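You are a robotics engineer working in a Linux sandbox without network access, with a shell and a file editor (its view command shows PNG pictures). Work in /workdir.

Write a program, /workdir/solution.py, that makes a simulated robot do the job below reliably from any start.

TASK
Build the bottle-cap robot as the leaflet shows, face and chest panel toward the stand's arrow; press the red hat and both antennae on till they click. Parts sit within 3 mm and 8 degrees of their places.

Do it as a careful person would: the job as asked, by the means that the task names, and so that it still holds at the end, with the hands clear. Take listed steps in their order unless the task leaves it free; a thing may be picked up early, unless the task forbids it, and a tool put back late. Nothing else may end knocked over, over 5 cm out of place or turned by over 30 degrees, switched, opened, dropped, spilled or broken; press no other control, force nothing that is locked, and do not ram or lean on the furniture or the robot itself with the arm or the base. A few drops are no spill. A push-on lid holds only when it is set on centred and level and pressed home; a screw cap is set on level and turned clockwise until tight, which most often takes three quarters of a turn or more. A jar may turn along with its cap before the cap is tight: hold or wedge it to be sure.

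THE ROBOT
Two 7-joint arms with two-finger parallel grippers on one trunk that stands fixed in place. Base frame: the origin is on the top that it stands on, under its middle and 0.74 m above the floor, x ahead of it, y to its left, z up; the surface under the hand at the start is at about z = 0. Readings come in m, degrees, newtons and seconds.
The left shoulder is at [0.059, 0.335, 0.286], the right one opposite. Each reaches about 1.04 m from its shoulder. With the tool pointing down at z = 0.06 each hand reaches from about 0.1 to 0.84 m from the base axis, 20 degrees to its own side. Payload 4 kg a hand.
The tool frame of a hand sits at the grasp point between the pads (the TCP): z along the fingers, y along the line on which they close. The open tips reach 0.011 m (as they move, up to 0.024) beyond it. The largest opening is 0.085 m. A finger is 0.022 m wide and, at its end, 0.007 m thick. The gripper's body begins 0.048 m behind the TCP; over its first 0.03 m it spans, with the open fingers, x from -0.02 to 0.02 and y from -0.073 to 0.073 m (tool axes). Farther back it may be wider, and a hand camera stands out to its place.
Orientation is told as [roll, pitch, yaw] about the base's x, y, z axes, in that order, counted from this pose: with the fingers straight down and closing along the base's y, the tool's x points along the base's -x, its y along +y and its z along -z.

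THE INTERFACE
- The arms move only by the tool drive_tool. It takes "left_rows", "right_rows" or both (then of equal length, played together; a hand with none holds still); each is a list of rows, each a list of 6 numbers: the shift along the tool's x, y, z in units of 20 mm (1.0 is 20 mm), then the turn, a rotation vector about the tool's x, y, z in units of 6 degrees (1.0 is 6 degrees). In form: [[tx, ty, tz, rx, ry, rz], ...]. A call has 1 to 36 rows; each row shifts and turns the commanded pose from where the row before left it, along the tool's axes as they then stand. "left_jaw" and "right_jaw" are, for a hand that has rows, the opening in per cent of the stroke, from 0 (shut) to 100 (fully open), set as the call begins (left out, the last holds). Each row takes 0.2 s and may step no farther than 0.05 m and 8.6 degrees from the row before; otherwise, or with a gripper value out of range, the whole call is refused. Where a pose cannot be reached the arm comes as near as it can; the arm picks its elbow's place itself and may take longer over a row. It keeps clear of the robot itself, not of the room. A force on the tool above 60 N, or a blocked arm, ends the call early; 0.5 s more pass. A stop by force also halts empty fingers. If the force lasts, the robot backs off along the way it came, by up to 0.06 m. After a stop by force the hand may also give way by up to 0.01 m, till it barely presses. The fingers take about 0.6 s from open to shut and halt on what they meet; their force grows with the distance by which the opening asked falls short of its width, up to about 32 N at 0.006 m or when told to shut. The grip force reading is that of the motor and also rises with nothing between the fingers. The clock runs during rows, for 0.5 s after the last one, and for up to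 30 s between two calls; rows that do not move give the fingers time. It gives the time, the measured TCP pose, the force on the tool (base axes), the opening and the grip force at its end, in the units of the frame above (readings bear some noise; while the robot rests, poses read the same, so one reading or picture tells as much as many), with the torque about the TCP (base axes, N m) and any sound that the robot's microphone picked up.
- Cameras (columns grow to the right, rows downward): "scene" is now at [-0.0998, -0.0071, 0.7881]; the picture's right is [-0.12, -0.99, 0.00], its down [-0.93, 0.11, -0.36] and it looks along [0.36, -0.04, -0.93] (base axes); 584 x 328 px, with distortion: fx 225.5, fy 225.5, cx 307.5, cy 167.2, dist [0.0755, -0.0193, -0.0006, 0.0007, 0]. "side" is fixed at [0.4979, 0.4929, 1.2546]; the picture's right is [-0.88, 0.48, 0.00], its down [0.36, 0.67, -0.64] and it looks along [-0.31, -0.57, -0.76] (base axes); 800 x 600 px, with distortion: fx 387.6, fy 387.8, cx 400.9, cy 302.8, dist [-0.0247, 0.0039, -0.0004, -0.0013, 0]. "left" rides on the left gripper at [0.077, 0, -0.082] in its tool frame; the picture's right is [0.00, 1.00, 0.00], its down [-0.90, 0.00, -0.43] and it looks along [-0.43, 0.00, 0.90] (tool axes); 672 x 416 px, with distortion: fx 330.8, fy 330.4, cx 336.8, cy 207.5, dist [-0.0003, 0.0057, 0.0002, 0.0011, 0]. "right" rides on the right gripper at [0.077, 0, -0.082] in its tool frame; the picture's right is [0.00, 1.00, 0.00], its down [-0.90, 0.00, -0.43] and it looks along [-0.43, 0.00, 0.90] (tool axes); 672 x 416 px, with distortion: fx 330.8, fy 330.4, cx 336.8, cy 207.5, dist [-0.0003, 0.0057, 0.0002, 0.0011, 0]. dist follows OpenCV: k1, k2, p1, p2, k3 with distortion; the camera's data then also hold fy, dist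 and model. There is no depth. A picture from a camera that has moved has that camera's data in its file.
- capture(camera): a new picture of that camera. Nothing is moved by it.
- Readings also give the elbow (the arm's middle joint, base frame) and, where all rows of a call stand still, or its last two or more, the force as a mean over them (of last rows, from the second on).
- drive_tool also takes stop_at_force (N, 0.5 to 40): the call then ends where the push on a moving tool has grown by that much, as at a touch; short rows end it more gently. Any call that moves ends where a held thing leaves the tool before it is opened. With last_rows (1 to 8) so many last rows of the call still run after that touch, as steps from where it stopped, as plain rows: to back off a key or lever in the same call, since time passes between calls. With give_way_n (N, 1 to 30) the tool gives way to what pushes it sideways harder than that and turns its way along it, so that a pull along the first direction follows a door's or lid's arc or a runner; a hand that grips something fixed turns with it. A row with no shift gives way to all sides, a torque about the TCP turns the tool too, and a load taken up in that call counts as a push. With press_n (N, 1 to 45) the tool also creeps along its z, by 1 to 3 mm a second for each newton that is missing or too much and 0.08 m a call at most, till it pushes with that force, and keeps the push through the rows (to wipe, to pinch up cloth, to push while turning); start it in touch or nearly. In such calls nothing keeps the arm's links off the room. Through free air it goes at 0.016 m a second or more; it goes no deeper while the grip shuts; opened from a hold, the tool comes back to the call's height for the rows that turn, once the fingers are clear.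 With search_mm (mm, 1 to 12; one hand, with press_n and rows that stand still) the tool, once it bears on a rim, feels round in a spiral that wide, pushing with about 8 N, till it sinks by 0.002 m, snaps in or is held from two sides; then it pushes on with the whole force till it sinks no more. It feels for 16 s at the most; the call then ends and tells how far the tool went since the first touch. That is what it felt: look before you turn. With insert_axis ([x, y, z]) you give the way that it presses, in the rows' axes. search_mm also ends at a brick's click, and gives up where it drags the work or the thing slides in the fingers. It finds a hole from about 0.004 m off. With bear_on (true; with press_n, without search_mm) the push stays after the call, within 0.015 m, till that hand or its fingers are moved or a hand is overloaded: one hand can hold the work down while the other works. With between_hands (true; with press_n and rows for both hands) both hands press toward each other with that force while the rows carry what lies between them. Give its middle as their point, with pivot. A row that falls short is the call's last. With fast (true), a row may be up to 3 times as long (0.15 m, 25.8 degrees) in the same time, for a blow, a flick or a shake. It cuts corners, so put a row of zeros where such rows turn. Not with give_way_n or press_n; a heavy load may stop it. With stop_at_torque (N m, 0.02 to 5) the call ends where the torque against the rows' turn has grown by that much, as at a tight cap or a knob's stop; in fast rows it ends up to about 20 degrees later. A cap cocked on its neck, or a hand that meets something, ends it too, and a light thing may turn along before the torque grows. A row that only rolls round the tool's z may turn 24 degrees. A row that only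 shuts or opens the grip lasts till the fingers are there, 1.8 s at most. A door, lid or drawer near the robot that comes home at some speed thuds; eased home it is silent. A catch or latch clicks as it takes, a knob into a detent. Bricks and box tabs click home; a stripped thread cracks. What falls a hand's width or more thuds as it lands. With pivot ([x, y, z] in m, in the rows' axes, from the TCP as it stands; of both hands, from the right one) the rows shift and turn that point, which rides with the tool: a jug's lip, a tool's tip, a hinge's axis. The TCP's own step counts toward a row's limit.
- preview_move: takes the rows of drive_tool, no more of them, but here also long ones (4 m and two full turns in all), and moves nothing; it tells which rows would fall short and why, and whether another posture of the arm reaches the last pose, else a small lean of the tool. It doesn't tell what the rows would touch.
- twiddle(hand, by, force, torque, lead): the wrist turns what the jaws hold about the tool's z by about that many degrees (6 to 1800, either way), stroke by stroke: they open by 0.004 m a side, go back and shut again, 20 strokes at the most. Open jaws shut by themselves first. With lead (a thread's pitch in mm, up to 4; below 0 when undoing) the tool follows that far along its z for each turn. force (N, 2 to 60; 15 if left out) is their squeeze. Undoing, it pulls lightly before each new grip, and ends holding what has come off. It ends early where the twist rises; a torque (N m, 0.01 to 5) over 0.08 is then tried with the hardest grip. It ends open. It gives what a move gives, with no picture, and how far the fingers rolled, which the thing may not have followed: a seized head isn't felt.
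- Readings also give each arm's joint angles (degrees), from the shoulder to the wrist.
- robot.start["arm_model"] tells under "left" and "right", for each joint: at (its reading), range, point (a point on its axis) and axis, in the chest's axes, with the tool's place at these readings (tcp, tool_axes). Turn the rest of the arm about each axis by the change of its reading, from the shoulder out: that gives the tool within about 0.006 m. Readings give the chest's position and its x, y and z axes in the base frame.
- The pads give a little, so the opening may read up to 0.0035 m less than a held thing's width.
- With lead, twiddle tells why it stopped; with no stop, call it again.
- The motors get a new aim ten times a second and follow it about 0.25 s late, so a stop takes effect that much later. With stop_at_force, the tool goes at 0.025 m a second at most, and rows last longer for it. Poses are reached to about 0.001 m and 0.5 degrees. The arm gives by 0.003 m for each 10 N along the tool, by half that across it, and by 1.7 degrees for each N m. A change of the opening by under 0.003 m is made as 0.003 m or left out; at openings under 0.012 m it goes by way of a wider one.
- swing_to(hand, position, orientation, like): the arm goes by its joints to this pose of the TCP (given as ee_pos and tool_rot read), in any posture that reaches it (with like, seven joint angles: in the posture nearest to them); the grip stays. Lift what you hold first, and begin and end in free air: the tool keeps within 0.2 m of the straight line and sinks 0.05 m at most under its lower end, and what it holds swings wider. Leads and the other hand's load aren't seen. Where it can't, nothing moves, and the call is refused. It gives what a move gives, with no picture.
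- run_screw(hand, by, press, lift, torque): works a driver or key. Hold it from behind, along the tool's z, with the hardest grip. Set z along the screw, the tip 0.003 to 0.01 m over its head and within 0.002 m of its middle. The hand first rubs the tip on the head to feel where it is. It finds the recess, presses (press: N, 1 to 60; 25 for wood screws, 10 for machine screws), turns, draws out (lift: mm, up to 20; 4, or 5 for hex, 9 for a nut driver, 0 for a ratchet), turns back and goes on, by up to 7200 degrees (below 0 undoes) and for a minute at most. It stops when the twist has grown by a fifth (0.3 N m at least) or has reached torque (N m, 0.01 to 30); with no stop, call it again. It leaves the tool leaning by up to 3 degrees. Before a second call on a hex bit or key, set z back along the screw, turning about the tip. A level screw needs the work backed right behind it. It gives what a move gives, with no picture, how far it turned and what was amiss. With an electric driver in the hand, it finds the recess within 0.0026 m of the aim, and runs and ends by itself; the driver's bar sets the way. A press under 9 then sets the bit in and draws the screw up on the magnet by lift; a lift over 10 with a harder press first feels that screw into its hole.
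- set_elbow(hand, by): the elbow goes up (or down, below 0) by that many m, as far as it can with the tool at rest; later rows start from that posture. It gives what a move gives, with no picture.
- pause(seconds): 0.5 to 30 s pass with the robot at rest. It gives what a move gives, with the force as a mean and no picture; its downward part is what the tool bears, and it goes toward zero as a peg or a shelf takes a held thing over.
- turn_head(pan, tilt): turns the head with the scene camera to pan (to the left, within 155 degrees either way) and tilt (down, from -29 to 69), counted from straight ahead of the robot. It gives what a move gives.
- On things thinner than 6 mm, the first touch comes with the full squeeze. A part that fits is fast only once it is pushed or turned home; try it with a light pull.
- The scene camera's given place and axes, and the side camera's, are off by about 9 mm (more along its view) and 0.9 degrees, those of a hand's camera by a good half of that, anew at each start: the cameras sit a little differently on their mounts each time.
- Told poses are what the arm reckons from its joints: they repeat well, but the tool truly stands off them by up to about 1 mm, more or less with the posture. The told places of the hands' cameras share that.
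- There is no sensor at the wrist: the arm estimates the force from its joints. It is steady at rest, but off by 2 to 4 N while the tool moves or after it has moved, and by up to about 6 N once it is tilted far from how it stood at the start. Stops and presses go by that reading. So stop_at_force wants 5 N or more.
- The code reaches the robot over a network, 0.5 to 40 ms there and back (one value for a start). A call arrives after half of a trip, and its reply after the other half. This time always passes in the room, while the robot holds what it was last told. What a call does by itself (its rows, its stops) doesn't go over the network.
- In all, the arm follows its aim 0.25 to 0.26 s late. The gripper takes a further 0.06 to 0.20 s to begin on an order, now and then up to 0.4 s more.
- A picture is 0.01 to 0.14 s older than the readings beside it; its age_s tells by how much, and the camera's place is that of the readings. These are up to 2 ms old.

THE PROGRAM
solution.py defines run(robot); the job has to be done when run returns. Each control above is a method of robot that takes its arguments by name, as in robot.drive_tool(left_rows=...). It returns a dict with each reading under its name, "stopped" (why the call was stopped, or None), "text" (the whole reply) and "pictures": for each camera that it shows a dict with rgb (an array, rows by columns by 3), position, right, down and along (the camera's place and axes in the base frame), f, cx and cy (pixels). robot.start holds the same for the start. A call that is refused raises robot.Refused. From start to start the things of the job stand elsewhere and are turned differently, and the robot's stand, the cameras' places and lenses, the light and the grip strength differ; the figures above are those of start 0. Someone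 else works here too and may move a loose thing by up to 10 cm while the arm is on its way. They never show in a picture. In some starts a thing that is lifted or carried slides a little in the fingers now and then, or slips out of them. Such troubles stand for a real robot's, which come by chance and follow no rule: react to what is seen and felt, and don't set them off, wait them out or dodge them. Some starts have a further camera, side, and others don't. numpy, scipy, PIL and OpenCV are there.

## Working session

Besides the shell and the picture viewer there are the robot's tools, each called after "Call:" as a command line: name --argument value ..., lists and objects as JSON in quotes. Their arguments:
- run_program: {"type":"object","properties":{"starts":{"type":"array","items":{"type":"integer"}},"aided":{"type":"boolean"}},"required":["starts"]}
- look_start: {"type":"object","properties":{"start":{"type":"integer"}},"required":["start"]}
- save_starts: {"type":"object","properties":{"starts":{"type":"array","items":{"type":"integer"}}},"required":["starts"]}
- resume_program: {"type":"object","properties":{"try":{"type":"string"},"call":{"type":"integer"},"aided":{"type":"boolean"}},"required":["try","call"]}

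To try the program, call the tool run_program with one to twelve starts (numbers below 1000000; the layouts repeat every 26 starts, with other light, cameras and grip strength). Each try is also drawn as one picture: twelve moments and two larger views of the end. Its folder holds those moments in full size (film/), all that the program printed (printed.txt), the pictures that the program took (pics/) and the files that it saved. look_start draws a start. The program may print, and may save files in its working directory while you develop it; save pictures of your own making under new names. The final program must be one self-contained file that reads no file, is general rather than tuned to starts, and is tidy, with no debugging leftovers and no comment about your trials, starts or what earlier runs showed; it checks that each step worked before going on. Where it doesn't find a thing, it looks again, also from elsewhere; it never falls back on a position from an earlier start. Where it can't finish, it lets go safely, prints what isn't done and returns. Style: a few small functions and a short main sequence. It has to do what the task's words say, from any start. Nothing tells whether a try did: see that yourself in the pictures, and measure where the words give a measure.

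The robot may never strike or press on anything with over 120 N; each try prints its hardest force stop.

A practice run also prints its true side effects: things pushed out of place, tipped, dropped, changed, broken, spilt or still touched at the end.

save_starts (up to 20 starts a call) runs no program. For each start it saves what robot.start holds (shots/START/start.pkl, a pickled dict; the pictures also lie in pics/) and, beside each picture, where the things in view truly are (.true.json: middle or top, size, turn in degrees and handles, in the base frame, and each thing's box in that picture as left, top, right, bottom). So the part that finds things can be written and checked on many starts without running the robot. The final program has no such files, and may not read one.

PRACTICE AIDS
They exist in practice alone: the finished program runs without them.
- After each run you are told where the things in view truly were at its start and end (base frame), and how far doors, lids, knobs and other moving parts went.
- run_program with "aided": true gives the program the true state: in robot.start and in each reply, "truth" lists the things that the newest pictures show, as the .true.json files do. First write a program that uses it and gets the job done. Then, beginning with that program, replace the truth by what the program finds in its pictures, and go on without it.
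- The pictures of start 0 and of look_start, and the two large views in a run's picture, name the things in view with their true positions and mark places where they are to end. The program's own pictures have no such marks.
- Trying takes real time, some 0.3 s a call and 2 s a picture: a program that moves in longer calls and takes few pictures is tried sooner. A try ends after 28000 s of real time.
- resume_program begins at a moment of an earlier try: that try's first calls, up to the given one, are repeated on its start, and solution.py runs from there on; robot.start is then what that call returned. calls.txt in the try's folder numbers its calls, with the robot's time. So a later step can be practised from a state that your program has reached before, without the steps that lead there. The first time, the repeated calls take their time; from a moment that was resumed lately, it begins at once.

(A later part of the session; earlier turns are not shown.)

View /workdir/v/scenes0.png

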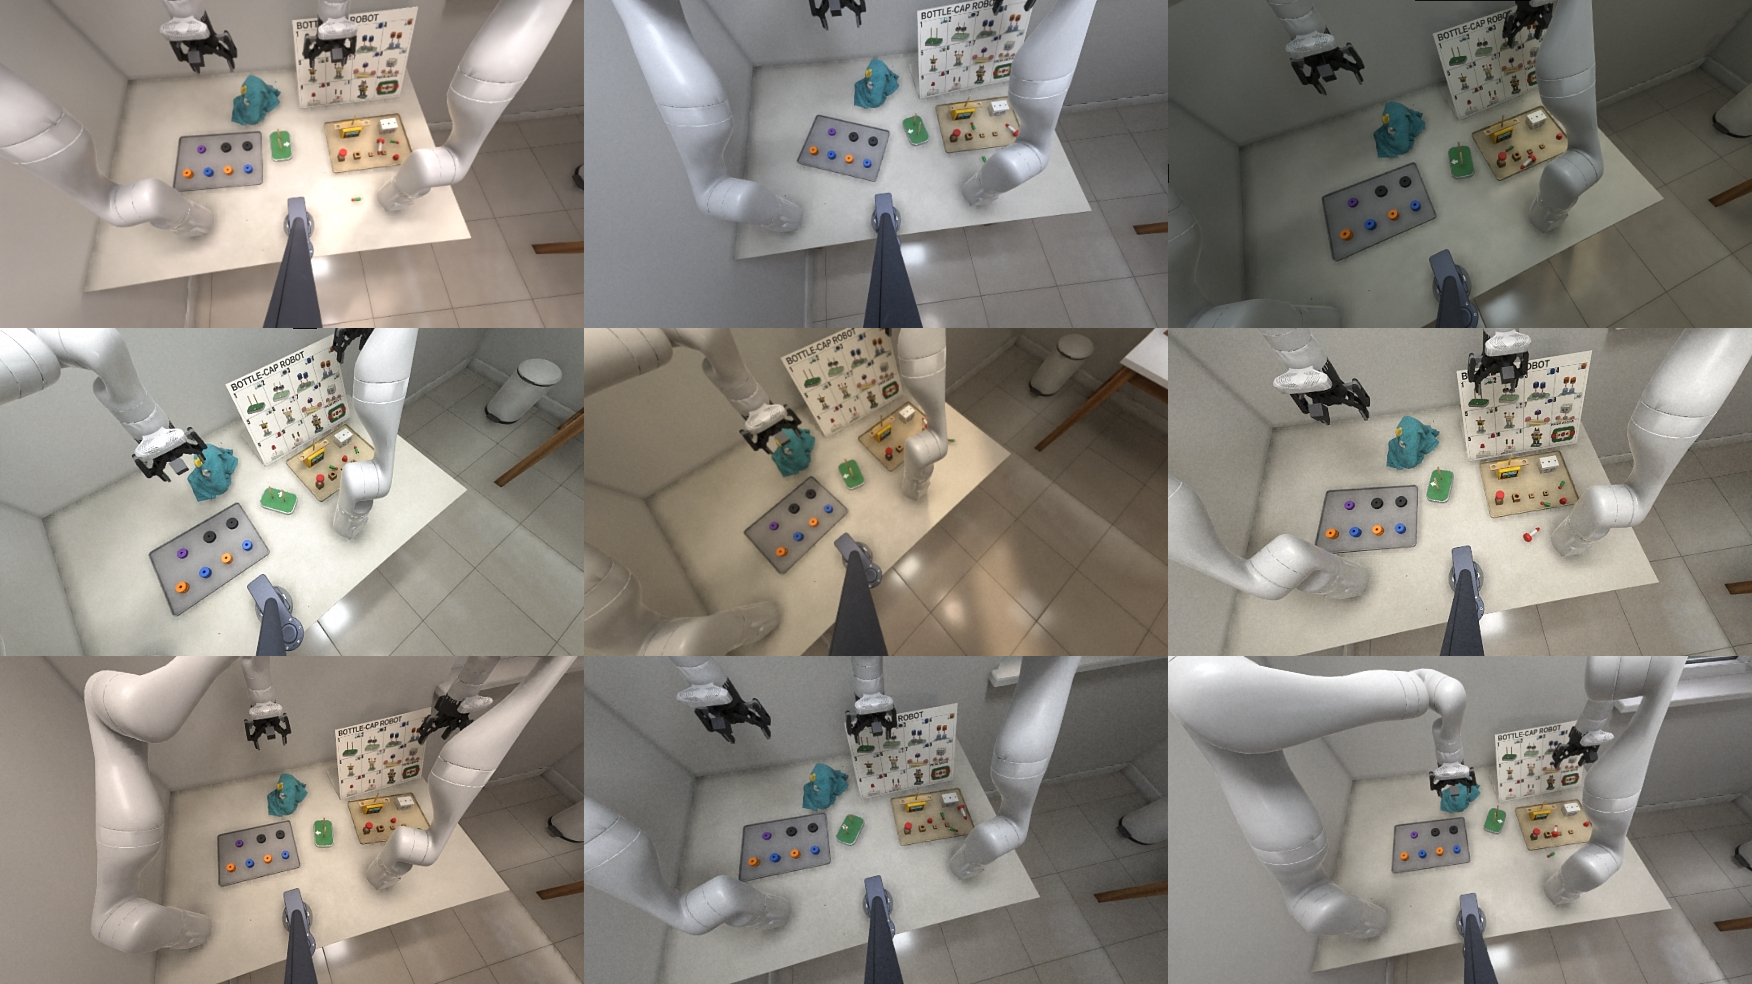

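```bash
cd /workdir; cat > alltruth.py <<'E'
import json,glob,pickle,sys
def truth(i):
    th={}
    for f in glob.glob(f'shots/{i}/pics/*.true.json'):
        for t in json.load(open(f))['things']:
            if 'centre' not in t: print(t); continue
            k=(t['name'],tuple(t['centre']))
            if k not in th or 'size' in t: th[k]=t
    return [th[k] for k in sorted(th)]
if __name__=='__main__':
  for i in range(26):
    s=pickle.load(open(f'shots/{i}/start.pkl','rb'))
    print('== start',i, s['left_ee_pos'],s['right_ee_pos'],s['head pan, tilt'], s['pictures']['scene']['rgb'].shape[:2],s['pictures']['scene']['f'],s['pictures']['left']['f'])
    for t in truth(i):
        if 'leg' in t['name'] or 'wide' in t['name']: continue
        print('   ',t['name'][:14].ljust(14),t['centre'],t.get('yaw'),t.get('tilt'), '' if 'size' in t else t)
E
python3 alltruth.py > truth.txt; grep == truth.txt; python3 - <<'E'
import sys; sys.path.insert(0,'/workdir')
from alltruth import truth
for nm in ['robot stand','antenna','robot arm','toothpaste cap','robot body','robot head','robot leaflet','bottle cap']:
    print(nm)
    for i in range(26):
        print(' ',i,' | '.join(f"{t['centre']} {t.get('yaw')} {t.get('tilt')}" for t in truth(i) if t['name']==nm))
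E
```

```text
== start 0 [0.4226, 0.181, 0.2956] [0.4369, -0.1434, 0.2602] [-6.7, 68.8] (328, 584) 225.5 330.8
== start 1 [0.5407, 0.055, 0.319] [0.5126, -0.4362, 0.3321] [-6.7, 68.8] (328, 584) 224.3 330.8
== start 2 [0.5397, 0.06, 0.2906] [0.5134, -0.484, 0.2699] [-25.4, 60.8] (328, 584) 259.2 330.8
== start 3 [0.3757, -0.0159, 0.2573] [0.4228, -0.6223, 0.2863] [-38.1, 63.4] (328, 584) 245.6 330.8
== start 4 [0.3718, -0.058, 0.2422] [0.4552, -0.5976, 0.299] [-41.8, 68.8] (328, 584) 211.4 330.8
== start 5 [0.4007, 0.2278, 0.2999] [0.4306, -0.1628, 0.3056] [-10.5, 64.6] (328, 584) 244.8 330.8
== start 6 [0.541, -0.0516, 0.2912] [0.4212, -0.6234, 0.2739] [-14.8, 59.8] (328, 584) 204.1 330.8
== start 7 [0.4833, 0.2486, 0.3394] [0.4508, -0.0911, 0.3021] [-15.1, 63.7] (328, 584) 216.8 330.8
== start 8 [0.3757, -0.0004, 0.2568] [0.45, -0.4362, 0.2476] [-7.9, 57.7] (328, 584) 208.7 330.8
== start 9 [0.5409, -0.0519, 0.2906] [0.4494, -0.6033, 0.2498] [-15.0, 62.3] (328, 584) 255.0 330.8
== start 10 [0.3765, -0.0071, 0.2631] [0.4385, -0.4884, 0.2633] [-17.5, 61.3] (328, 584) 264.2 330.8
== start 11 [0.5113, 0.3639, 0.2872] [0.4486, -0.1018, 0.2994] [-2.5, 68.8] (328, 584) 214.8 330.8
robot stand
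  0 [0.308, 0.037, 0.051] 0.0 0
  1 [0.336, -0.161, 0.051] -168.0 0
  2 [0.346, -0.179, 0.051] 165.0 0
  3 [0.269, -0.198, 0.051] 35.0 0
  4 [0.271, -0.184, 0.051] 164.0 0
  5 [0.324, 0.041, 0.051] 161.0 0
  6 [0.284, -0.183, 0.051] 166.0 0
  7 [0.298, 0.049, 0.051] 146.0 0
  8 [0.394, -0.166, 0.051] -28.0 0
  9 [0.285, -0.173, 0.051] 23.0 0
  10 [0.256, -0.214, 0.051] 20.0 0
  11 [0.233, 0.01, 0.051] -59.0 0
  12 [0.317, -0.212, 0.051] 115.0 0
  13 [0.213, 0.046, 0.051] -19.0 0
  14 [0.283, 0.025, 0.051] 23.0 0
  15 [0.229, 0.003, 0.051] 137.0 0
  16 [0.26, 0.037, 0.051] -148.0 0
  17 [0.297, -0.185, 0.051] 76.0 0
  18 [0.297, -0.189, 0.051] 2.0 0
  19 [0.362, -0.172, 0.051] 33.0 0
  20 [0.345, -0.185, 0.051] 129.0 0
  21 [0.345, -0.184, 0.051] -76.0 0
  22 [0.263, -0.214, 0.051] 35.0 0
  23 [0.282, -0.188, 0.051] -91.0 0
  24 [0.305, 0.038, 0.051] -157.0 0
  25 [0.31, -0.187, 0.051] -51.0 0
antenna
  0 [0.066, -0.212, 0.006] -179.0 90 | [0.271, -0.396, 0.01] -20.0 90
  1 [0.179, -0.397, 0.006] -85.0 90 | [0.322, -0.39, 0.01] 96.0 90
  2 [0.183, -0.47, 0.006] -53.0 90 | [0.321, -0.359, 0.01] -168.0 90
  3 [0.259, -0.437, 0.01] -62.0 90 | [0.262, -0.56, 0.01] 66.0 90
  4 [0.112, -0.611, 0.006] 129.0 90
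  5 [0.189, -0.306, 0.01] 154.0 90 | [0.253, -0.38, 0.01] -133.0 90
  6 
  7 [0.204, -0.349, 0.01] -33.0 90 | [0.274, -0.329, 0.01] -93.0 90
  8 [0.2, -0.36, 0.006] -160.0 90
  9 [0.049, -0.452, 0.006] 3.0 90 | [0.241, -0.565, 0.01] 126.0 90
  10 
  11 [0.145, -0.212, 0.006] -13.0 90 | [0.271, -0.274, 0.01] 58.0 90
  12 [0.259, -0.536, 0.01] 55.0 90 | [0.272, -0.486, 0.01] -55.0 90
  13 [0.223, -0.351, 0.01] 54.0 90 | [0.277, -0.247, 0.01] -167.0 90
  14 [0.07, -0.248, 0.006] 173.0 90 | [0.162, -0.216, 0.006] 155.0 90
  15 [0.16, -0.302, 0.011] 175.0 110 | [0.268, -0.313, 0.01] 16.0 90
  16 [0.224, -0.244, 0.01] 44.0 90 | [0.28, -0.254, 0.01] -63.0 90
  17 [0.199, -0.562, 0.01] 178.0 90
  18 [0.245, -0.496, 0.01] -66.0 90 | [0.267, -0.554, 0.01] 162.0 90
  19 [0.25, -0.48, 0.01] 103.0 90
  20 
  21 [0.265, -0.563, 0.01] -9.0 90
  22 [0.246, -0.586, 0.01] -159.0 90 | [0.279, -0.438, 0.01] 6.0 90
  23 
  24 [0.104, -0.253, 0.006] 147.0 90 | [0.198, -0.278, 0.01] 170.0 90
  25 [0.27, -0.499, 0.01] -162.0 90
robot arm
  0 [0.228, -0.184, 0.035] -89.0 0 | [0.252, -0.336, 0.014] 70.0 80
  1 [0.279, -0.3, 0.035] -90.0 0 | [0.287, -0.532, 0.014] -63.0 79
  2 [0.242, -0.381, 0.014] 13.0 80 | [0.279, -0.3, 0.035] -90.0 0
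  3 [0.088, -0.457, 0.01] -146.0 79 | [0.229, -0.35, 0.035] -90.0 0
  4 [0.229, -0.35, 0.035] -90.0 0 | [0.25, -0.589, 0.014] -104.0 79
  5 [0.099, -0.231, 0.01] -158.0 79 | [0.229, -0.15, 0.035] -90.0 0
  6 [0.246, -0.36, 0.035] -96.0 0
  7 [0.239, -0.169, 0.035] -93.0 0 | [0.265, -0.415, 0.014] 89.0 79
  8 [0.286, -0.311, 0.035] -89.0 0 | [0.303, -0.412, 0.014] -119.0 80
  9 [0.238, -0.355, 0.035] -93.0 0
  10 [0.242, -0.369, 0.035] -93.0 0
  11 [0.07, -0.196, 0.01] -84.0 79 | [0.229, -0.15, 0.035] -90.0 0
  12 
  13 [0.16, -0.27, 0.017] -38.0 97 | [0.229, -0.15, 0.035] -90.0 0
  14 [0.161, -0.382, 0.018] -115.0 99 | [0.229, -0.15, 0.035] -90.0 0
  15 [0.214, -0.23, 0.014] -125.0 79 | [0.231, -0.149, 0.035] -91.0 0
  16 [0.12, -0.238, 0.01] -162.0 79 | [0.244, -0.156, 0.035] -93.0 0
  17 [0.167, -0.603, 0.01] 3.0 79 | [0.229, -0.35, 0.035] -90.0 0
  18 [0.162, -0.507, 0.01] -10.0 80 | [0.232, -0.357, 0.035] -91.0 0
  19 [0.279, -0.3, 0.035] -90.0 0 | [0.309, -0.445, 0.014] -180.0 79
  20 [0.179, -0.564, 0.022] -96.0 108 | [0.229, -0.35, 0.035] -90.0 0
  21 [0.229, -0.35, 0.035] -90.0 0
  22 [0.229, -0.35, 0.035] -90.0 0 | [0.264, -0.518, 0.014] 140.0 79
  23 [0.181, -0.577, 0.02] 94.0 94 | [0.229, -0.35, 0.035] -90.0 0
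  24 [0.164, -0.332, 0.02] 112.0 90 | [0.229, -0.15, 0.035] -90.0 0
  25 [0.229, -0.35, 0.035] -90.0 0
toothpaste cap
  0 [0.206, -0.387, 0.013] 78.0 0
  1 [0.165, -0.441, 0.009] 99.0 0
  2 [0.288, -0.543, 0.013] -43.0 0
  3 [0.261, -0.499, 0.013] 61.0 0
  4 
  5 [0.191, -0.364, 0.013] 63.0 0
  6 [0.263, -0.494, 0.013] 77.0 0
  7 [0.263, -0.272, 0.013] 44.0 0
  8 [0.314, -0.557, 0.013] -48.0 0
  9 
  10 [0.272, -0.511, 0.013] 176.0 0
  11 [0.188, -0.364, 0.013] 83.0 0
  12 
  13 [0.092, -0.257, 0.009] 18.0 0
  14 [0.254, -0.278, 0.013] -56.0 0
  15 [0.256, -0.254, 0.013] -104.0 0
  16 [0.272, -0.405, 0.013] -179.0 0
  17 [0.272, -0.576, 0.013] -170.0 0
  18 
  19 [0.188, -0.369, 0.009] -174.0 0
  20 [0.278, -0.465, 0.013] -94.0 0
  21 
  22 
  23 
  24 [0.261, -0.231, 0.013] 31.0 0
  25 [0.27, -0.463, 0.013] 157.0 0
robot body
  0 [0.332, -0.235, 0.067] -89.0 0
  1 [0.382, -0.353, 0.067] -90.0 0
  2 [0.382, -0.353, 0.067] -90.0 0
  3 [0.332, -0.403, 0.067] -90.0 0
  4 [0.332, -0.403, 0.067] -90.0 0
  5 [0.332, -0.203, 0.067] -90.0 0
  6 [0.342, -0.424, 0.067] -96.0 0
  7 [0.339, -0.228, 0.067] -93.0 0
  8 [0.389, -0.363, 0.067] -89.0 0
  9 [0.338, -0.413, 0.067] -93.0 0
  10 [0.343, -0.427, 0.067] -93.0 0
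  11 [0.332, -0.203, 0.067] -90.0 0
  12 [0.337, -0.419, 0.067] -93.0 0
  13 [0.332, -0.203, 0.067] -90.0 0
  14 [0.332, -0.203, 0.067] -90.0 0
  15 [0.333, -0.203, 0.067] -91.0 0
  16 [0.344, -0.215, 0.067] -93.0 0
  17 [0.332, -0.403, 0.067] -90.0 0
  18 [0.335, -0.411, 0.067] -91.0 0
  19 [0.382, -0.353, 0.067] -90.0 0
  20 [0.332, -0.403, 0.067] -90.0 0
  21 [0.332, -0.403, 0.067] -90.0 0
  22 [0.332, -0.403, 0.067] -90.0 0
  23 [0.332, -0.403, 0.067] -90.0 0
  24 [0.332, -0.203, 0.067] -90.0 0
  25 [0.332, -0.403, 0.067] -90.0 0
robot head
  0 [0.334, -0.382, 0.024] -89.0 0
  1 [0.382, -0.5, 0.024] -90.0 0
  2 [0.382, -0.5, 0.024] -90.0 0
  3 [0.332, -0.55, 0.024] -90.0 0
  4 [0.332, -0.55, 0.024] -90.0 0
  5 [0.332, -0.35, 0.024] -90.0 0
  6 [0.326, -0.57, 0.024] -96.0 0
  7 [0.331, -0.374, 0.024] -93.0 0
  8 [0.391, -0.51, 0.024] -89.0 0
  9 [0.33, -0.56, 0.024] -93.0 0
  10 [0.336, -0.574, 0.024] -93.0 0
  11 [0.332, -0.35, 0.024] -90.0 0
  12 [0.329, -0.566, 0.024] -93.0 0
  13 [0.332, -0.35, 0.024] -90.0 0
  14 [0.332, -0.35, 0.024] -90.0 0
  15 [0.33, -0.35, 0.024] -91.0 0
  16 [0.336, -0.362, 0.024] -93.0 0
  17 [0.332, -0.55, 0.024] -90.0 0
  18 [0.332, -0.558, 0.024] -91.0 0
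  19 [0.382, -0.5, 0.024] -90.0 0
  20 [0.332, -0.55, 0.024] -90.0 0
  21 [0.332, -0.55, 0.024] -90.0 0
  22 [0.332, -0.55, 0.024] -90.0 0
  23 [0.332, -0.55, 0.024] -90.0 0
  24 [0.332, -0.35, 0.024] -90.0 0
  25 [0.332, -0.55, 0.024] -90.0 0
robot leaflet
  0 [0.571, -0.265, 0.133] -89.0 0
  1 [0.602, -0.404, 0.133] -85.0 0
  2 [0.625, -0.454, 0.133] -88.0 0
  3 
  4 [0.558, -0.433, 0.133] -96.0 0
  5 [0.508, -0.283, 0.133] -89.0 0
  6 [0.538, -0.521, 0.133] -88.0 0
  7 [0.531, -0.225, 0.133] -89.0 0
  8 [0.609, -0.408, 0.133] -85.0 0
  9 [0.54, -0.424, 0.133] -90.0 0
  10 [0.55, -0.515, 0.133] -88.0 0
  11 [0.535, -0.267, 0.133] -97.0 0
  12 [0.534, -0.468, 0.133] -86.0 0
  13 [0.539, -0.215, 0.133] -94.0 0
  14 [0.55, -0.264, 0.133] -97.0 0
  15 [0.544, -0.225, 0.133] -84.0 0
  16 [0.563, -0.301, 0.133] -92.0 0
  17 
  18 [0.573, -0.428, 0.133] -89.0 0
  19 [0.577, -0.401, 0.133] -95.0 0
  20 [0.537, -0.404, 0.133] -89.0 0
  21 [0.549, -0.415, 0.133] -95.0 0
  22 [0.528, -0.445, 0.133] -87.0 0
  23 [0.548, -0.473, 0.133] -86.0 0
  24 [0.542, -0.258, 0.133] -81.0 0
  25 [0.559, -0.484, 0.133] -94.0 0
bottle cap
  0 [0.328, 0.334, 0.01] -92.0 0
  1 [0.374, 0.171, 0.01] -112.0 0
  2 [0.36, 0.19, 0.01] -91.0 0
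  3 [0.303, 0.142, 0.01] -93.0 0
  4 [0.292, 0.156, 0.01] -84.0 0
  5 [0.305, 0.348, 0.01] -96.0 0
  6 [0.334, 0.165, 0.01] -92.0 0
  7 [0.344, 0.361, 0.01] -92.0 0
  8 [0.376, 0.194, 0.01] -90.0 0
  9 [0.312, 0.161, 0.01] -98.0 0
  10 [0.323, 0.161, 0.01] -89.0 0
  11 [0.296, 0.357, 0.01] -80.0 0
  12 
  13 [0.334, 0.366, 0.01] -90.0 0
  14 [0.33, 0.335, 0.01] -98.0 0
  15 [0.313, 0.364, 0.01] -85.0 0
  16 [0.323, 0.369, 0.01] -87.0 0
  17 [0.313, 0.166, 0.01] -93.0 0
  18 [0.325, 0.16, 0.01] -97.0 0
  19 [0.381, 0.205, 0.01] -98.0 0
  20 [0.307, 0.151, 0.01] -88.0 0
  21 [0.333, 0.165, 0.01] -98.0 0
  22 [0.325, 0.168, 0.01] -93.0 0
  23 [0.322, 0.158, 0.01] -107.0 0
  24 [0.334, 0.35, 0.01] -100.0 0
  25 [0.314, 0.159, 0.01] -88.0 0Traceback (most recent call last):
  File "/workdir/alltruth.py", line 13, in <module>
    print('== start',i, s['left_ee_pos'],s['right_ee_pos'],s['head pan, tilt'], s['pictures']['scene']['rgb'].shape[:2],s['pictures']['scene']['f'],s['pictures']['left']['f'])
                                                           ~^^^^^^^^^^^^^^^^^^
KeyError: 'head pan, tilt'
```

Call:
look_start --start 12

```text
time: 0.0
left_ee_pos: [0.544, -0.0183, 0.2942]
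left_tool_rot: [-0.1, 0.0, 0.1]
left_force: [0.0, 0.0, 0.0]
left_moment: [0.0, 0.0, 0.0]
left_opening: 0.0853
left_grasp_force: 0.1
left_joint angles: [30.2, 42.8, -14.3, 46.7, 9.7, 91.3, 139.3]
left_elbow: [0.309, 0.1921, 0.5948]
right_ee_pos: [0.3984, -0.484, 0.3113]
right_tool_rot: [0.0, 0.0, 0.0]
right_force: [0.0, 0.0, 0.0]
right_moment: [0.0, 0.0, 0.0]
right_opening: 0.0853
right_grasp_force: 0.0
right_joint angles: [10.5, 10.5, 42.7, 96.6, -7.4, 75.8, -146.6]
right_elbow: [0.141, -0.3221, 0.6989]
chest position: [0.0, -0.0001, 0.2859]
chest axes: [[1.0, 0.0, 0.0], [0.0, 1.0, 0.0], [0.0, 0.0, 1.0]]
pictures: runs/003_start12/pics/000_scene.png, runs/003_start12/pics/000_right.png, runs/003_start12/pics/000_left.png
```

```bash
cd /workdir; python3 -c "
import pickle
for i in range(26):
    s=pickle.load(open(f'shots/{i}/start.pkl','rb'))
    print(i, s['left_ee_pos'],s['right_ee_pos'],s['left_tool_rot'],s['right_tool_rot'],s.get('head pan, tilt'), [(c,p['rgb'].shape[:2],p['f']) for c,p in s['pictures'].items()], s['pictures']['scene']['position'])
s=pickle.load(open(f'shots/12/start.pkl','rb'))
print(s['text'])
"; cat shots/3/pics/*.true.json | python3 -c "
import sys,re
t=sys.stdin.read()
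print(re.findall(r'\{\"name\": \"(?:tooth|robot leaf)[^}]*\}',t))"
```

```text
0 [0.4226, 0.181, 0.2956] [0.4369, -0.1434, 0.2602] [-0.1, -0.1, -0.1] [0.0, 0.0, -0.1] [-6.7, 68.8] [('scene', (328, 584), 225.5), ('right', (416, 672), 330.8), ('left', (416, 672), 330.8), ('side', (600, 800), 387.6)] [-0.0998 -0.0071  0.7881]
1 [0.5407, 0.055, 0.319] [0.5126, -0.4362, 0.3321] [0.0, 0.0, 0.0] [0.0, -0.1, 0.0] [-6.7, 68.8] [('scene', (328, 584), 224.3), ('right', (416, 672), 330.8), ('left', (416, 672), 330.8), ('side', (600, 800), 365.1)] [-0.0999 -0.0071  0.7881]
2 [0.5397, 0.06, 0.2906] [0.5134, -0.484, 0.2699] [0.0, 0.0, -0.1] [0.0, 0.0, 0.0] [-25.4, 60.8] [('scene', (328, 584), 259.2), ('right', (416, 672), 330.8), ('left', (416, 672), 330.8), ('side', (600, 800), 368.9)] [-0.095  -0.0307  0.7972]
3 [0.3757, -0.0159, 0.2573] [0.4228, -0.6223, 0.2863] [0.0, 0.0, 0.0] [-0.1, -0.1, 0.0] [-38.1, 63.4] [('scene', (328, 584), 245.6), ('right', (416, 672), 330.8), ('left', (416, 672), 330.8), ('side', (600, 800), 354.9)] [-0.1062 -0.0421  0.794 ]
4 [0.3718, -0.058, 0.2422] [0.4552, -0.5976, 0.299] [0.0, 0.0, 0.0] [0.0, 0.0, 0.0] [-41.8, 68.8] [('scene', (328, 584), 211.4), ('right', (416, 672), 330.8), ('left', (416, 672), 330.8)] [-0.1149 -0.0403  0.7881]
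5 [0.4007, 0.2278, 0.2999] [0.4306, -0.1628, 0.3056] [0.0, -0.1, 0.1] [0.0, 0.0, -0.2] [-10.5, 64.6] [('scene', (328, 584), 244.8), ('right', (416, 672), 330.8), ('left', (416, 672), 330.8)] [-0.0945 -0.0122  0.7926]
6 [0.541, -0.0516, 0.2912] [0.4212, -0.6234, 0.2739] [0.0, 0.0, 0.0] [0.0, 0.0, 0.0] [-14.8, 59.8] [('scene', (328, 584), 204.1), ('right', (416, 672), 330.8), ('left', (416, 672), 330.8)] [-0.0892 -0.0187  0.7986]
7 [0.4833, 0.2486, 0.3394] [0.4508, -0.0911, 0.3021] [0.0, 0.0, -0.1] [0.0, 0.0, -0.1] [-15.1, 63.7] [('scene', (328, 584), 216.8), ('right', (416, 672), 330.8), ('left', (416, 672), 330.8)] [-0.0944 -0.0176  0.7937]
8 [0.3757, -0.0004, 0.2568] [0.45, -0.4362, 0.2476] [0.0, 0.1, -0.1] [0.1, 0.0, -0.1] [-7.9, 57.7] [('scene', (328, 584), 208.7), ('right', (416, 672), 330.8), ('left', (416, 672), 330.8)] [-0.0847 -0.0105  0.8013]
9 [0.5409, -0.0519, 0.2906] [0.4494, -0.6033, 0.2498] [0.0, 0.0, 0.0] [0.0, 0.0, 0.0] [-15.0, 62.3] [('scene', (328, 584), 255.0), ('right', (416, 672), 330.8), ('left', (416, 672), 330.8)] [-0.0924 -0.0181  0.7955]
10 [0.3765, -0.0071, 0.2631] [0.4385, -0.4884, 0.2633] [0.0, 0.0, 0.0] [0.0, 0.0, 0.0] [-17.5, 61.3] [('scene', (328, 584), 264.2), ('right', (416, 672), 330.8), ('left', (416, 672), 330.8)] [-0.092  -0.0214  0.7966]
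11 [0.5113, 0.3639, 0.2872] [0.4486, -0.1018, 0.2994] [0.0, -0.1, 0.0] [0.0, 0.0, -0.1] [-2.5, 68.8] [('scene', (328, 584), 214.8), ('right', (416, 672), 330.8), ('left', (416, 672), 330.8)] [-0.0995 -0.0026  0.7881]
12 [0.544, -0.0183, 0.2942] [0.3984, -0.484, 0.3113] [-0.1, 0.0, 0.1] [0.0, 0.0, 0.0] None [('scene', (328, 584), 309.6), ('right', (416, 672), 330.8), ('left', (416, 672), 330.8)] [-2.3678  0.3057  1.3997]
13 [0.4612, 0.2875, 0.3023] [0.4473, -0.1067, 0.294] [0.0, 0.0, 0.0] [0.0, 0.0, 0.0] [-1.4, 62.4] [('scene', (328, 584), 266.5), ('right', (416, 672), 330.8), ('left', (416, 672), 330.8), ('side', (600, 800), 353.7)] [-0.0903 -0.0017  0.7952]
14 [0.4355, 0.3255, 0.3115] [0.4527, -0.0805, 0.3188] [0.0, -0.1, 0.0] [0.0, 0.0, -0.1] [-10.6, 60.7] [('scene', (328, 584), 259.2), ('right', (416, 672), 330.8), ('left', (416, 672), 330.8)] [-0.0892 -0.0132  0.7974]
15 [0.4612, 0.2878, 0.3379] [0.4334, -0.1527, 0.2462] [0.0, -0.1, 0.0] [0.0, 0.0, 0.0] [-9.1, 63.6] [('scene', (328, 584), 204.9), ('right', (416, 672), 330.8), ('left', (416, 672), 330.8)] [-0.0927 -0.0108  0.7939]
16 [0.4658, 0.2809, 0.2862] [0.4461, -0.1104, 0.2713] [0.0, -0.1, 0.0] [0.0, 0.0, 0.0] [5.4, 67.3] [('scene', (328, 584), 228.2), ('right', (416, 672), 330.8), ('left', (416, 672), 330.8)] [-0.0975  0.0059  0.7897]
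17 [0.372, -0.0563, 0.2468] [0.2102, -0.7813, 0.2817] [0.0, 0.0, 0.0] [0.0, 0.0, 0.0] [-25.2, 61.8] [('scene', (328, 584), 233.6), ('right', (416, 672), 330.8), ('left', (416, 672), 330.8)] [-0.0961 -0.03    0.796 ]
18 [0.3746, -0.0363, 0.2542] [0.478, -0.5961, 0.2441] [-0.1, -0.1, 0.0] [0.0, 0.0, -0.1] [-23.6, 62.4] [('scene', (328, 584), 210.9), ('right', (416, 672), 330.8), ('left', (416, 672), 330.8), ('side', (600, 800), 380.3)] [-0.0961 -0.0279  0.7952]
19 [0.3764, -0.0002, 0.3509] [0.511, -0.4299, 0.3329] [-0.1, -0.1, 0.0] [0.0, -0.1, 0.0] [-31.0, 68.1] [('scene', (328, 584), 246.8), ('right', (416, 672), 330.8), ('left', (416, 672), 330.8), ('side', (600, 800), 373.3)] [-0.1072 -0.0317  0.7888]
20 [0.3717, -0.058, 0.2474] [0.4769, -0.5818, 0.2643] [0.0, 0.0, -0.1] [0.0, 0.0, 0.0] [-22.9, 62.5] [('scene', (328, 584), 208.3), ('right', (416, 672), 330.8), ('left', (416, 672), 330.8), ('side', (600, 800), 375.8)] [-0.0958 -0.027   0.7952]
21 [0.5385, -0.074, 0.2921] [0.474, -0.5839, 0.26] [0.0, 0.0, 0.0] [0.0, 0.0, 0.1] [-37.0, 57.2] [('scene', (328, 584), 233.3), ('right', (416, 672), 330.8), ('left', (416, 672), 330.8)] [-0.0987 -0.0462  0.802 ]
22 [0.3758, -0.0174, 0.2604] [0.4172, -0.5846, 0.26] [-0.1, 0.0, -0.2] [0.0, 0.0, 0.0] [-16.4, 55.4] [('scene', (328, 584), 237.1), ('right', (416, 672), 330.8), ('left', (416, 672), 330.8)] [-0.0842 -0.0222  0.8044]
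23 [0.3758, -0.0179, 0.2689] [0.4647, -0.5922, 0.246] [0.0, 0.0, 0.0] [-0.1, 0.0, 0.0] [-36.2, 58.9] [('scene', (328, 584), 200.3), ('right', (416, 672), 330.8), ('left', (416, 672), 330.8), ('side', (600, 800), 411.5)] [-0.0993 -0.0443  0.7986]
24 [0.5061, 0.37, 0.2638] [0.5371, -0.0816, 0.2866] [0.0, -0.1, -0.1] [0.1, -0.1, 0.0] [-2.4, 68.8] [('scene', (328, 584), 205.5), ('right', (416, 672), 330.8), ('left', (416, 672), 330.8)] [-0.0995 -0.0025  0.788 ]
25 [0.543, -0.001, 0.3469] [0.4395, -0.4658, 0.2582] [0.0, 0.1, 0.0] [0.2, 0.0, -0.2] [-25.4, 63.1] [('scene', (328, 584), 199.7), ('right', (416, 672), 330.8), ('left', (416, 672), 330.8)] [-0.0978 -0.0294  0.7944]
time: 0.0
left_ee_pos: [0.544, -0.0183, 0.2942]
left_tool_rot: [-0.1, 0.0, 0.1]
left_force: [0.0, 0.0, 0.0]
left_moment: [0.0, 0.0, 0.0]
left_opening: 0.0853
left_grasp_force: 0.1
left_joint angles: [30.2, 42.8, -14.3, 46.7, 9.7, 91.3, 139.3]
left_elbow: [0.309, 0.1921, 0.5948]
right_ee_pos: [0.3984, -0.484, 0.3113]
right_tool_rot: [0.0, 0.0, 0.0]
right_force: [0.0, 0.0, 0.0]
right_moment: [0.0, 0.0, 0.0]
right_opening: 0.0853
right_grasp_force: 0.0
right_joint angles: [10.5, 10.5, 42.7, 96.6, -7.4, 75.8, -146.6]
right_elbow: [0.141, -0.3221, 0.6989]
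chest position: [0.0, -0.0001, 0.2859]
chest axes: [[1.0, 0.0, 0.0], [0.0, 1.0, 0.0], [0.0, 0.0, 1.0]]
['{"name": "toothpaste cap", "centre": [0.261, -0.499, 0.013], "size": [0.022, 0.021, 0.018], "yaw": 61.0, "tilt": 0, "foot_top_z": [0.004, 0.022]}', '{"name": "toothpaste cap", "centre": [0.261, -0.499, 0.013], "size": [0.022, 0.021, 0.018], "yaw": 61.0, "tilt": 0, "foot_top_z": [0.004, 0.022]}', '{"name": "toothpaste cap", "centre": [0.261, -0.499, 0.013], "size": [0.022, 0.021, 0.018], "yaw": 61.0, "tilt": 0, "foot_top_z": [0.004, 0.022], "box": [342, 127, 347, 134]}', '{"name": "toothpaste cap", "centre": [0.261, -0.499, 0.013], "size": [0.022, 0.021, 0.018], "yaw": 61.0, "tilt": 0, "foot_top_z": [0.004, 0.022], "box": [322, 396, 327, 402]}']
```

View /workdir/runs/003_start12/pics/000_scene.png

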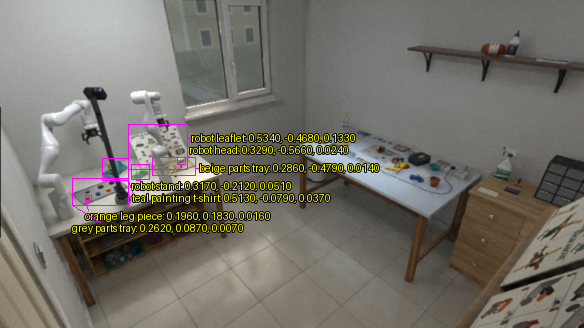

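View /workdir/runs/003_start12/pics/000_right.png

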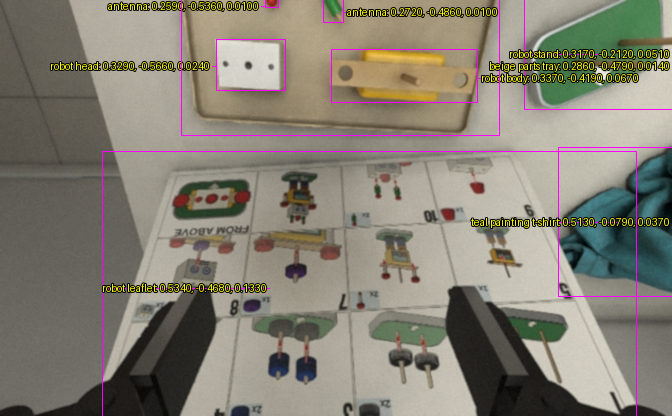

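```bash
cd /workdir; cat > lib0.py <<'E'
import numpy as np, cv2, pickle
from scipy.spatial.transform import Rotation as Rot
R0=np.diag([-1.,1.,-1.])
def rpy(r,p,y): return Rot.from_euler('xyz',[r,p,y],degrees=True).as_matrix()@R0
class Hand:
    def __init__(s,robot,side):
        s.robot,s.side=robot,side; s.read(robot.start)
    def read(s,r):
        s.r=r; s.p=np.array(r[s.side+'_ee_pos']); s.R=rpy(*r[s.side+'_tool_rot'])
        return r
    def rows(s,p,R,step=0.04,turn=8):
        rv=Rot.from_matrix(s.R.T@R).as_rotvec(degrees=True)
        n=max(1,int(np.ceil(max(np.linalg.norm(p-s.p)/step,np.linalg.norm(rv)/turn))))
        out=[];C=s.R.copy()
        for i in range(n):
            out.append([*(C.T@(p-s.p)/n/0.02),*(rv/n/6)])
            C=C@Rot.from_rotvec(rv/n,degrees=True).as_matrix()
        return [[float(x) for x in r] for r in out]
    def go(s,p,R=None,jaw=None,step=0.04,**kw):
        p=np.array(p,float); R=s.R if R is None else R
        rows=s.rows(p,R,step)
        for i in range(0,len(rows),36):
            a={s.side+'_rows':rows[i:i+36]}
            if jaw is not None: a[s.side+'_jaw']=jaw
            r=s.read(s.robot.drive_tool(**a,**kw))
        print(s.side,'go',p.round(4),'->',s.p,r[s.side+'_tool_rot'],r['stopped'],r[s.side+'_force'],r[s.side+'_opening'],r['time'],list(r['pictures']))
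        return r
    def snap(s):
        return s.robot.capture(camera=s.side)
E
cat lib0.py > solution.py; cat >> solution.py <<'E'
def run(robot):
    L,Rr=Hand(robot,'left'),Hand(robot,'right')
    r=Rr.go([0.36,-0.265,0.33],rpy(0,0,0)); print(r['text'])
    r=Rr.snap(); print(r['text'])
    Rr.go([0.36,-0.265,0.22],rpy(0,-35,0)); Rr.snap()
    for y in (-0.16,-0.265,-0.37):
        Rr.go([0.45,y,0.27],rpy(0,-35,0)); Rr.snap()
        Rr.go([0.43,y,0.20],rpy(0,-35,0)); Rr.snap()
        Rr.go([0.42,y,0.16],rpy(0,-20,0)); Rr.snap()
    Rr.go([0.25,-0.29,0.25],rpy(0,10,0)); Rr.snap()
    Rr.go([0.20,-0.29,0.13],rpy(0,0,0)); Rr.snap()
    Rr.go([0.20,-0.38,0.08],rpy(0,0,0)); Rr.snap()
    Rr.go([0.24,-0.38,0.09],rpy(0,-25,0)); Rr.snap()
    Rr.go([0.20,-0.22,0.13],rpy(0,-25,0)); Rr.snap()
    Rr.go([0.10,-0.22,0.08],rpy(0,0,0)); Rr.snap()
    Rr.go([0.20,-0.3,0.25],rpy(0,0,0))
    L.go([0.28,0.25,0.2],rpy(0,10,0)); L.snap()
    L.go([0.25,0.2,0.08],rpy(0,0,0)); L.snap()
    L.go([0.22,0.15,0.16],rpy(0,0,0))
    L.go([0.25,0.04,0.16],rpy(0,0,0)); L.snap()
E
```

```text
(no output)
```

Call:
run_program --starts '[0]' --aided true

```text
start 0: the program ran to its end; ended at 27 s after 42 calls; force stops 0; side effects: none; picture: runs/004_start0/film.png
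truly, at the start (base frame, m): robot stand middle [0.308, 0.037, 0.051], turned 0.0 degrees; wide bottle cap middle [0.322, 0.164, 0.011], turned -92.0 degrees; blue leg piece middle [0.224, 0.162, 0.016], turned -92.0 degrees; orange leg piece middle [0.231, 0.372, 0.016], turned -92.0 degrees; robot arm middle [0.228, -0.184, 0.035], turned -89.0 degrees; wide bottle cap middle [0.325, 0.244, 0.011], turned -92.0 degrees; blue leg piece middle [0.229, 0.302, 0.016], turned -92.0 degrees; orange leg piece middle [0.226, 0.232, 0.016], turned -92.0 degrees; robot arm middle [0.252, -0.336, 0.014], turned 70.0 degrees; robot body middle [0.332, -0.235, 0.067], turned -89.0 degrees; bottle cap middle [0.328, 0.334, 0.01], turned -92.0 degrees; robot head middle [0.334, -0.382, 0.024], turned -89.0 degrees; antenna middle [0.271, -0.396, 0.01], turned -20.0 degrees; antenna middle [0.066, -0.212, 0.006], turned -179.0 degrees; toothpaste cap middle [0.206, -0.387, 0.013], turned 78.0 degrees; robot leaflet middle [0.571, -0.265, 0.133], turned -89.0 degrees
truly, at the end (base frame, m): robot stand middle [0.308, 0.037, 0.051], turned 0.0 degrees; wide bottle cap middle [0.322, 0.164, 0.011], turned -92.0 degrees; blue leg piece middle [0.224, 0.162, 0.016], turned -92.0 degrees; orange leg piece middle [0.231, 0.372, 0.016], turned -92.0 degrees; robot arm middle [0.228, -0.184, 0.035], turned -89.0 degrees; wide bottle cap middle [0.325, 0.244, 0.011], turned -92.0 degrees; blue leg piece middle [0.229, 0.302, 0.016], turned -92.0 degrees; orange leg piece middle [0.283, 0.206, 0.016], turned -81.0 degrees; robot arm middle [0.252, -0.336, 0.014], turned 70.0 degrees; robot body middle [0.332, -0.235, 0.067], turned -89.0 degrees; bottle cap middle [0.328, 0.334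, 0.01], turned -92.0 degrees; robot head middle [0.334, -0.382, 0.024], turned -89.0 degrees; antenna middle [0.271, -0.396, 0.01], turned -20.0 degrees; antenna middle [0.066, -0.212, 0.006], turned -179.0 degrees; toothpaste cap middle [0.206, -0.387, 0.013], turned 78.0 degrees; beige parts tray middle [0.284, -0.298, 0.014], turned -89.0 degrees
z of: [340.0, 0.0]
chest position: [0.0001, 0.0001, 0.2857]
chest axes: [[1.0, 0.0, 0.0], [0.0, 1.0, 0.0], [0.0, 0.0, 1.0]]
head pan, tilt: [-6.7, 68.8]
taken
right go [ 0.36  -0.265  0.22 ] -> [ 0.3608 -0.2654  0.2215] [-0.3, -34.4, 0.1] None [0.9, -1.6, 0.0] 0.0851 3.4 []
right go [ 0.45 -0.16  0.27] -> [ 0.4488 -0.1599  0.2686] [0.0, -34.9, 0.2] None [0.3, -2.5, 0.1] 0.0851 4.8 []
right go [ 0.43 -0.16  0.2 ] -> [ 0.43   -0.1602  0.1996] [-0.2, -35.6, 0.3] None [0.9, -2.0, 1.2] 0.0851 5.8 []
right go [ 0.42 -0.16  0.16] -> [ 0.4202 -0.1595  0.1607] [0.1, -20.0, -0.5] None [1.3, -0.6, 0.2] 0.0851 6.7 []
right go [ 0.45  -0.265  0.27 ] -> [ 0.4505 -0.2652  0.2695] [0.5, -34.5, 0.0] None [0.7, -1.3, 1.7] 0.0851 8.7 []
right go [ 0.43  -0.265  0.2  ] -> [ 0.4303 -0.2651  0.1993] [-0.4, -35.4, 0.4] None [0.2, -1.3, 0.2] 0.0851 9.6 []
right go [ 0.42  -0.265  0.16 ] -> [ 0.4197 -0.2648  0.1606] [0.1, -19.8, -0.4] None [1.3, -1.1, 0.7] 0.0851 11.3 []
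right go [ 0.45 -0.37  0.27] -> [ 0.4304 -0.3021  0.2007] [-0.6, -25.6, -0.1] None [0.6, -1.6, 0.6] 0.0851 12.5 []
right go [ 0.43 -0.37  0.2 ] -> [ 0.4306 -0.3117  0.1995] [-1.0, -27.2, -0.5] None [0.2, -1.8, 0.5] 0.0851 13.4 []
right go [ 0.42 -0.37  0.16] -> [ 0.4305 -0.3118  0.1986] [-1.0, -27.1, -0.5] None [0.9, -2.8, 0.1] 0.0851 14.2 []
right go [ 0.25 -0.29  0.25] -> [ 0.2492 -0.2905  0.2511] [-0.3, 10.1, 0.1] None [1.4, -0.4, 0.5] 0.0851 16.2 []
right go [ 0.2  -0.29  0.13] -> [ 0.2082 -0.2898  0.1486] [0.1, 1.9, 0.0] None [1.6, 0.6, 0.3] 0.0851 17.8 []
right go [ 0.2  -0.38  0.08] -> [ 0.2087 -0.2914  0.1482] [0.2, 1.9, 0.0] None [1.6, -0.3, 0.6] 0.0851 18.8 []
right go [ 0.24 -0.38  0.09] -> [ 0.2094 -0.2923  0.1471] [0.2, 1.9, 0.0] None [1.5, -0.2, 0.3] 0.0851 19.7 []
right go [ 0.2  -0.22  0.13] -> [ 0.2094 -0.2924  0.1471] [0.1, 1.9, 0.0] None [1.5, -0.2, 0.3] 0.0851 20.4 []
right go [ 0.1  -0.22  0.08] -> [ 0.2094 -0.2923  0.1471] [0.1, 1.9, 0.0] None [1.5, -0.2, 0.4] 0.0851 21.1 []
right go [ 0.2  -0.3   0.25] -> [ 0.209  -0.2927  0.1486] [0.1, 1.9, 0.0] None [1.9, 0.9, -0.1] 0.0851 21.8 []
left go [0.28 0.25 0.2 ] -> [0.2798 0.2503 0.2004] [0.0, 9.7, -0.1] None [0.2, 0.8, 0.9] 0.0851 23.3 []
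left go [0.25 0.2  0.08] -> [0.249  0.1994 0.0795] [0.1, 0.5, 0.1] None [-0.1, 1.0, 1.9] 0.0851 24.7 []
left go [0.22 0.15 0.16] -> [0.2191 0.1503 0.1608] [0.1, 0.0, 0.0] None [1.0, 2.7, -0.9] 0.0851 26.0 []
left go [0.25 0.04 0.16] -> [0.2513 0.0393 0.1597] [0.2, 0.1, 0.1] None [-1.3, 0.3, 1.2] 0.0851 27.1 []
```

```bash
cd /workdir/runs/004_start0; ls . pics film; cat printed.txt | head -70; cat calls.txt | cut -c1-300 | head -50
```

```text
.:
calls.txt
film
film.png
pics
printed.txt
solution.py

film:
00_0s.png
01_0s.png
02_6s.png
03_6s.png
04_11s.png
05_11s.png
06_18s.png
07_18s.png
08_23s.png
09_23s.png
10_27s.png
11_27s.png

pics:
000_left.json
000_left.png
000_right.json
000_right.png
000_scene.json
000_scene.png
000_side.json
000_side.png
002_right.json
002_right.png
004_right.json
004_right.png
006_right.json
006_right.png
009_right.json
009_right.png
011_right.json
011_right.png
013_right.json
013_right.png
015_right.json
015_right.png
018_right.json
018_right.png
020_right.json
020_right.png
022_right.json
022_right.png
024_right.json
024_right.png
026_right.json
026_right.png
029_right.json
029_right.png
031_right.json
031_right.png
033_right.json
033_right.png
035_right.json
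035_right.png
037_right.json
037_right.png
041_left.json
041_left.png
043_left.json
043_left.png
046_left.json
046_left.png
right go [ 0.36  -0.265  0.33 ] -> [ 0.36   -0.2649  0.3304] [0.2, -0.3, 0.0] None [0.4, -1.2, -0.2] 0.0851 1.4 []
time: 1.4
left_ee_pos: [0.4226, 0.1809, 0.2955]
left_tool_rot: [-0.1, 0.0, -0.1]
left_force: [0.0, 0.1, 0.0]
left_moment: [0.0, -0.02, 0.01]
left_opening: 0.0851
left_grasp_force: 0.2
left_joint angles: [-8.4, 16.5, -40.0, 93.5, 10.9, 73.9, 146.6]
left_elbow: [0.174, 0.3539, 0.6901]
right_ee_pos: [0.36, -0.2649, 0.3304]
right_tool_rot: [0.2, -0.3, 0.0]
right_force: [0.4, -1.2, -0.2]
right_moment: [0.19, 0.05, -0.1]
right_opening: 0.0851
right_grasp_force: 0.0
right_joint angles: [-21.6, 0.8, -33.6, 101.6, 0.3, 77.4, 167.9]
right_elbow: [0.0601, -0.3368, 0.7069]
right joints allow a turn about the tool's z of: [340.0, 0.0]
chest position: [0.0001, 0.0001, 0.2857]
chest axes: [[1.0, 0.0, 0.0], [0.0, 1.0, 0.0], [0.0, 0.0, 1.0]]
head pan, tilt: [-6.7, 68.8]
taken
right go [ 0.36  -0.265  0.22 ] -> [ 0.3608 -0.2654  0.2215] [-0.3, -34.4, 0.1] None [0.9, -1.6, 0.0] 0.0851 3.4 []
right go [ 0.45 -0.16  0.27] -> [ 0.4488 -0.1599  0.2686] [0.0, -34.9, 0.2] None [0.3, -2.5, 0.1] 0.0851 4.8 []
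right go [ 0.43 -0.16  0.2 ] -> [ 0.43   -0.1602  0.1996] [-0.2, -35.6, 0.3] None [0.9, -2.0, 1.2] 0.0851 5.8 []
right go [ 0.42 -0.16  0.16] -> [ 0.4202 -0.1595  0.1607] [0.1, -20.0, -0.5] None [1.3, -0.6, 0.2] 0.0851 6.7 []
right go [ 0.45  -0.265  0.27 ] -> [ 0.4505 -0.2652  0.2695] [0.5, -34.5, 0.0] None [0.7, -1.3, 1.7] 0.0851 8.7 []
right go [ 0.43  -0.265  0.2  ] -> [ 0.4303 -0.2651  0.1993] [-0.4, -35.4, 0.4] None [0.2, -1.3, 0.2] 0.0851 9.6 []
right go [ 0.42  -0.265  0.16 ] -> [ 0.4197 -0.2648  0.1606] [0.1, -19.8, -0.4] None [1.3, -1.1, 0.7] 0.0851 11.3 []
right go [ 0.45 -0.37  0.27] -> [ 0.4304 -0.3021  0.2007] [-0.6, -25.6, -0.1] None [0.6, -1.6, 0.6] 0.0851 12.5 []
right go [ 0.43 -0.37  0.2 ] -> [ 0.4306 -0.3117  0.1995] [-1.0, -27.2, -0.5] None [0.2, -1.8, 0.5] 0.0851 13.4 []
right go [ 0.42 -0.37  0.16] -> [ 0.4305 -0.3118  0.1986] [-1.0, -27.1, -0.5] None [0.9, -2.8, 0.1] 0.0851 14.2 []
right go [ 0.25 -0.29  0.25] -> [ 0.2492 -0.2905  0.2511] [-0.3, 10.1, 0.1] None [1.4, -0.4, 0.5] 0.0851 16.2 []
right go [ 0.2  -0.29  0.13] -> [ 0.2082 -0.2898  0.1486] [0.1, 1.9, 0.0] None [1.6, 0.6, 0.3] 0.0851 17.8 []
right go [ 0.2  -0.38  0.08] -> [ 0.2087 -0.2914  0.1482] [0.2, 1.9, 0.0] None [1.6, -0.3, 0.6] 0.0851 18.8 []
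right go [ 0.24 -0.38  0.09] -> [ 0.2094 -0.2923  0.1471] [0.2, 1.9, 0.0] None [1.5, -0.2, 0.3] 0.0851 19.7 []
right go [ 0.2  -0.22  0.13] -> [ 0.2094 -0.2924  0.1471] [0.1, 1.9, 0.0] None [1.5, -0.2, 0.3] 0.0851 20.4 []
right go [ 0.1  -0.22  0.08] -> [ 0.2094 -0.2923  0.1471] [0.1, 1.9, 0.0] None [1.5, -0.2, 0.4] 0.0851 21.1 []
right go [ 0.2  -0.3   0.25] -> [ 0.209  -0.2927  0.1486] [0.1, 1.9, 0.0] None [1.9, 0.9, -0.1] 0.0851 21.8 []
left go [0.28 0.25 0.2 ] -> [0.2798 0.2503 0.2004] [0.0, 9.7, -0.1] None [0.2, 0.8, 0.9] 0.0851 23.3 []
left go [0.25 0.2  0.08] -> [0.249  0.1994 0.0795] [0.1, 0.5, 0.1] None [-0.1, 1.0, 1.9] 0.0851 24.7 []
left go [0.22 0.15 0.16] -> [0.2191 0.1503 0.1608] [0.1, 0.0, 0.0] None [1.0, 2.7, -0.9] 0.0851 26.0 []
left go [0.25 0.04 0.16] -> [0.2513 0.0393 0.1597] [0.2, 0.1, 0.1] None [-1.3, 0.3, 1.2] 0.0851 27.1 []
1 1.4 s drive_tool
2 1.4 s capture
3 3.4 s drive_tool
4 3.4 s capture
5 4.8 s drive_tool
6 4.8 s capture
7 5.8 s drive_tool
8 5.8 s capture
9 6.7 s drive_tool
10 6.7 s capture
11 8.7 s drive_tool
12 8.7 s capture
13 9.6 s drive_tool
14 9.6 s capture
15 11.3 s drive_tool
16 11.3 s capture
17 12.5 s drive_tool
18 12.5 s capture
19 13.4 s drive_tool
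20 13.4 s capture
21 14.2 s drive_tool
22 14.2 s capture
23 16.2 s drive_tool
24 16.2 s capture
25 17.8 s drive_tool
26 17.8 s capture
27 18.8 s drive_tool
28 18.8 s capture
29 19.7 s drive_tool
30 19.7 s capture
31 20.4 s drive_tool
32 20.4 s capture
33 21.1 s drive_tool
34 21.1 s capture
35 21.8 s drive_tool
36 23.3 s drive_tool
37 23.3 s capture
38 24.7 s drive_tool
39 24.7 s capture
40 26.0 s drive_tool
41 27.1 s drive_tool
42 27.1 s capture
```

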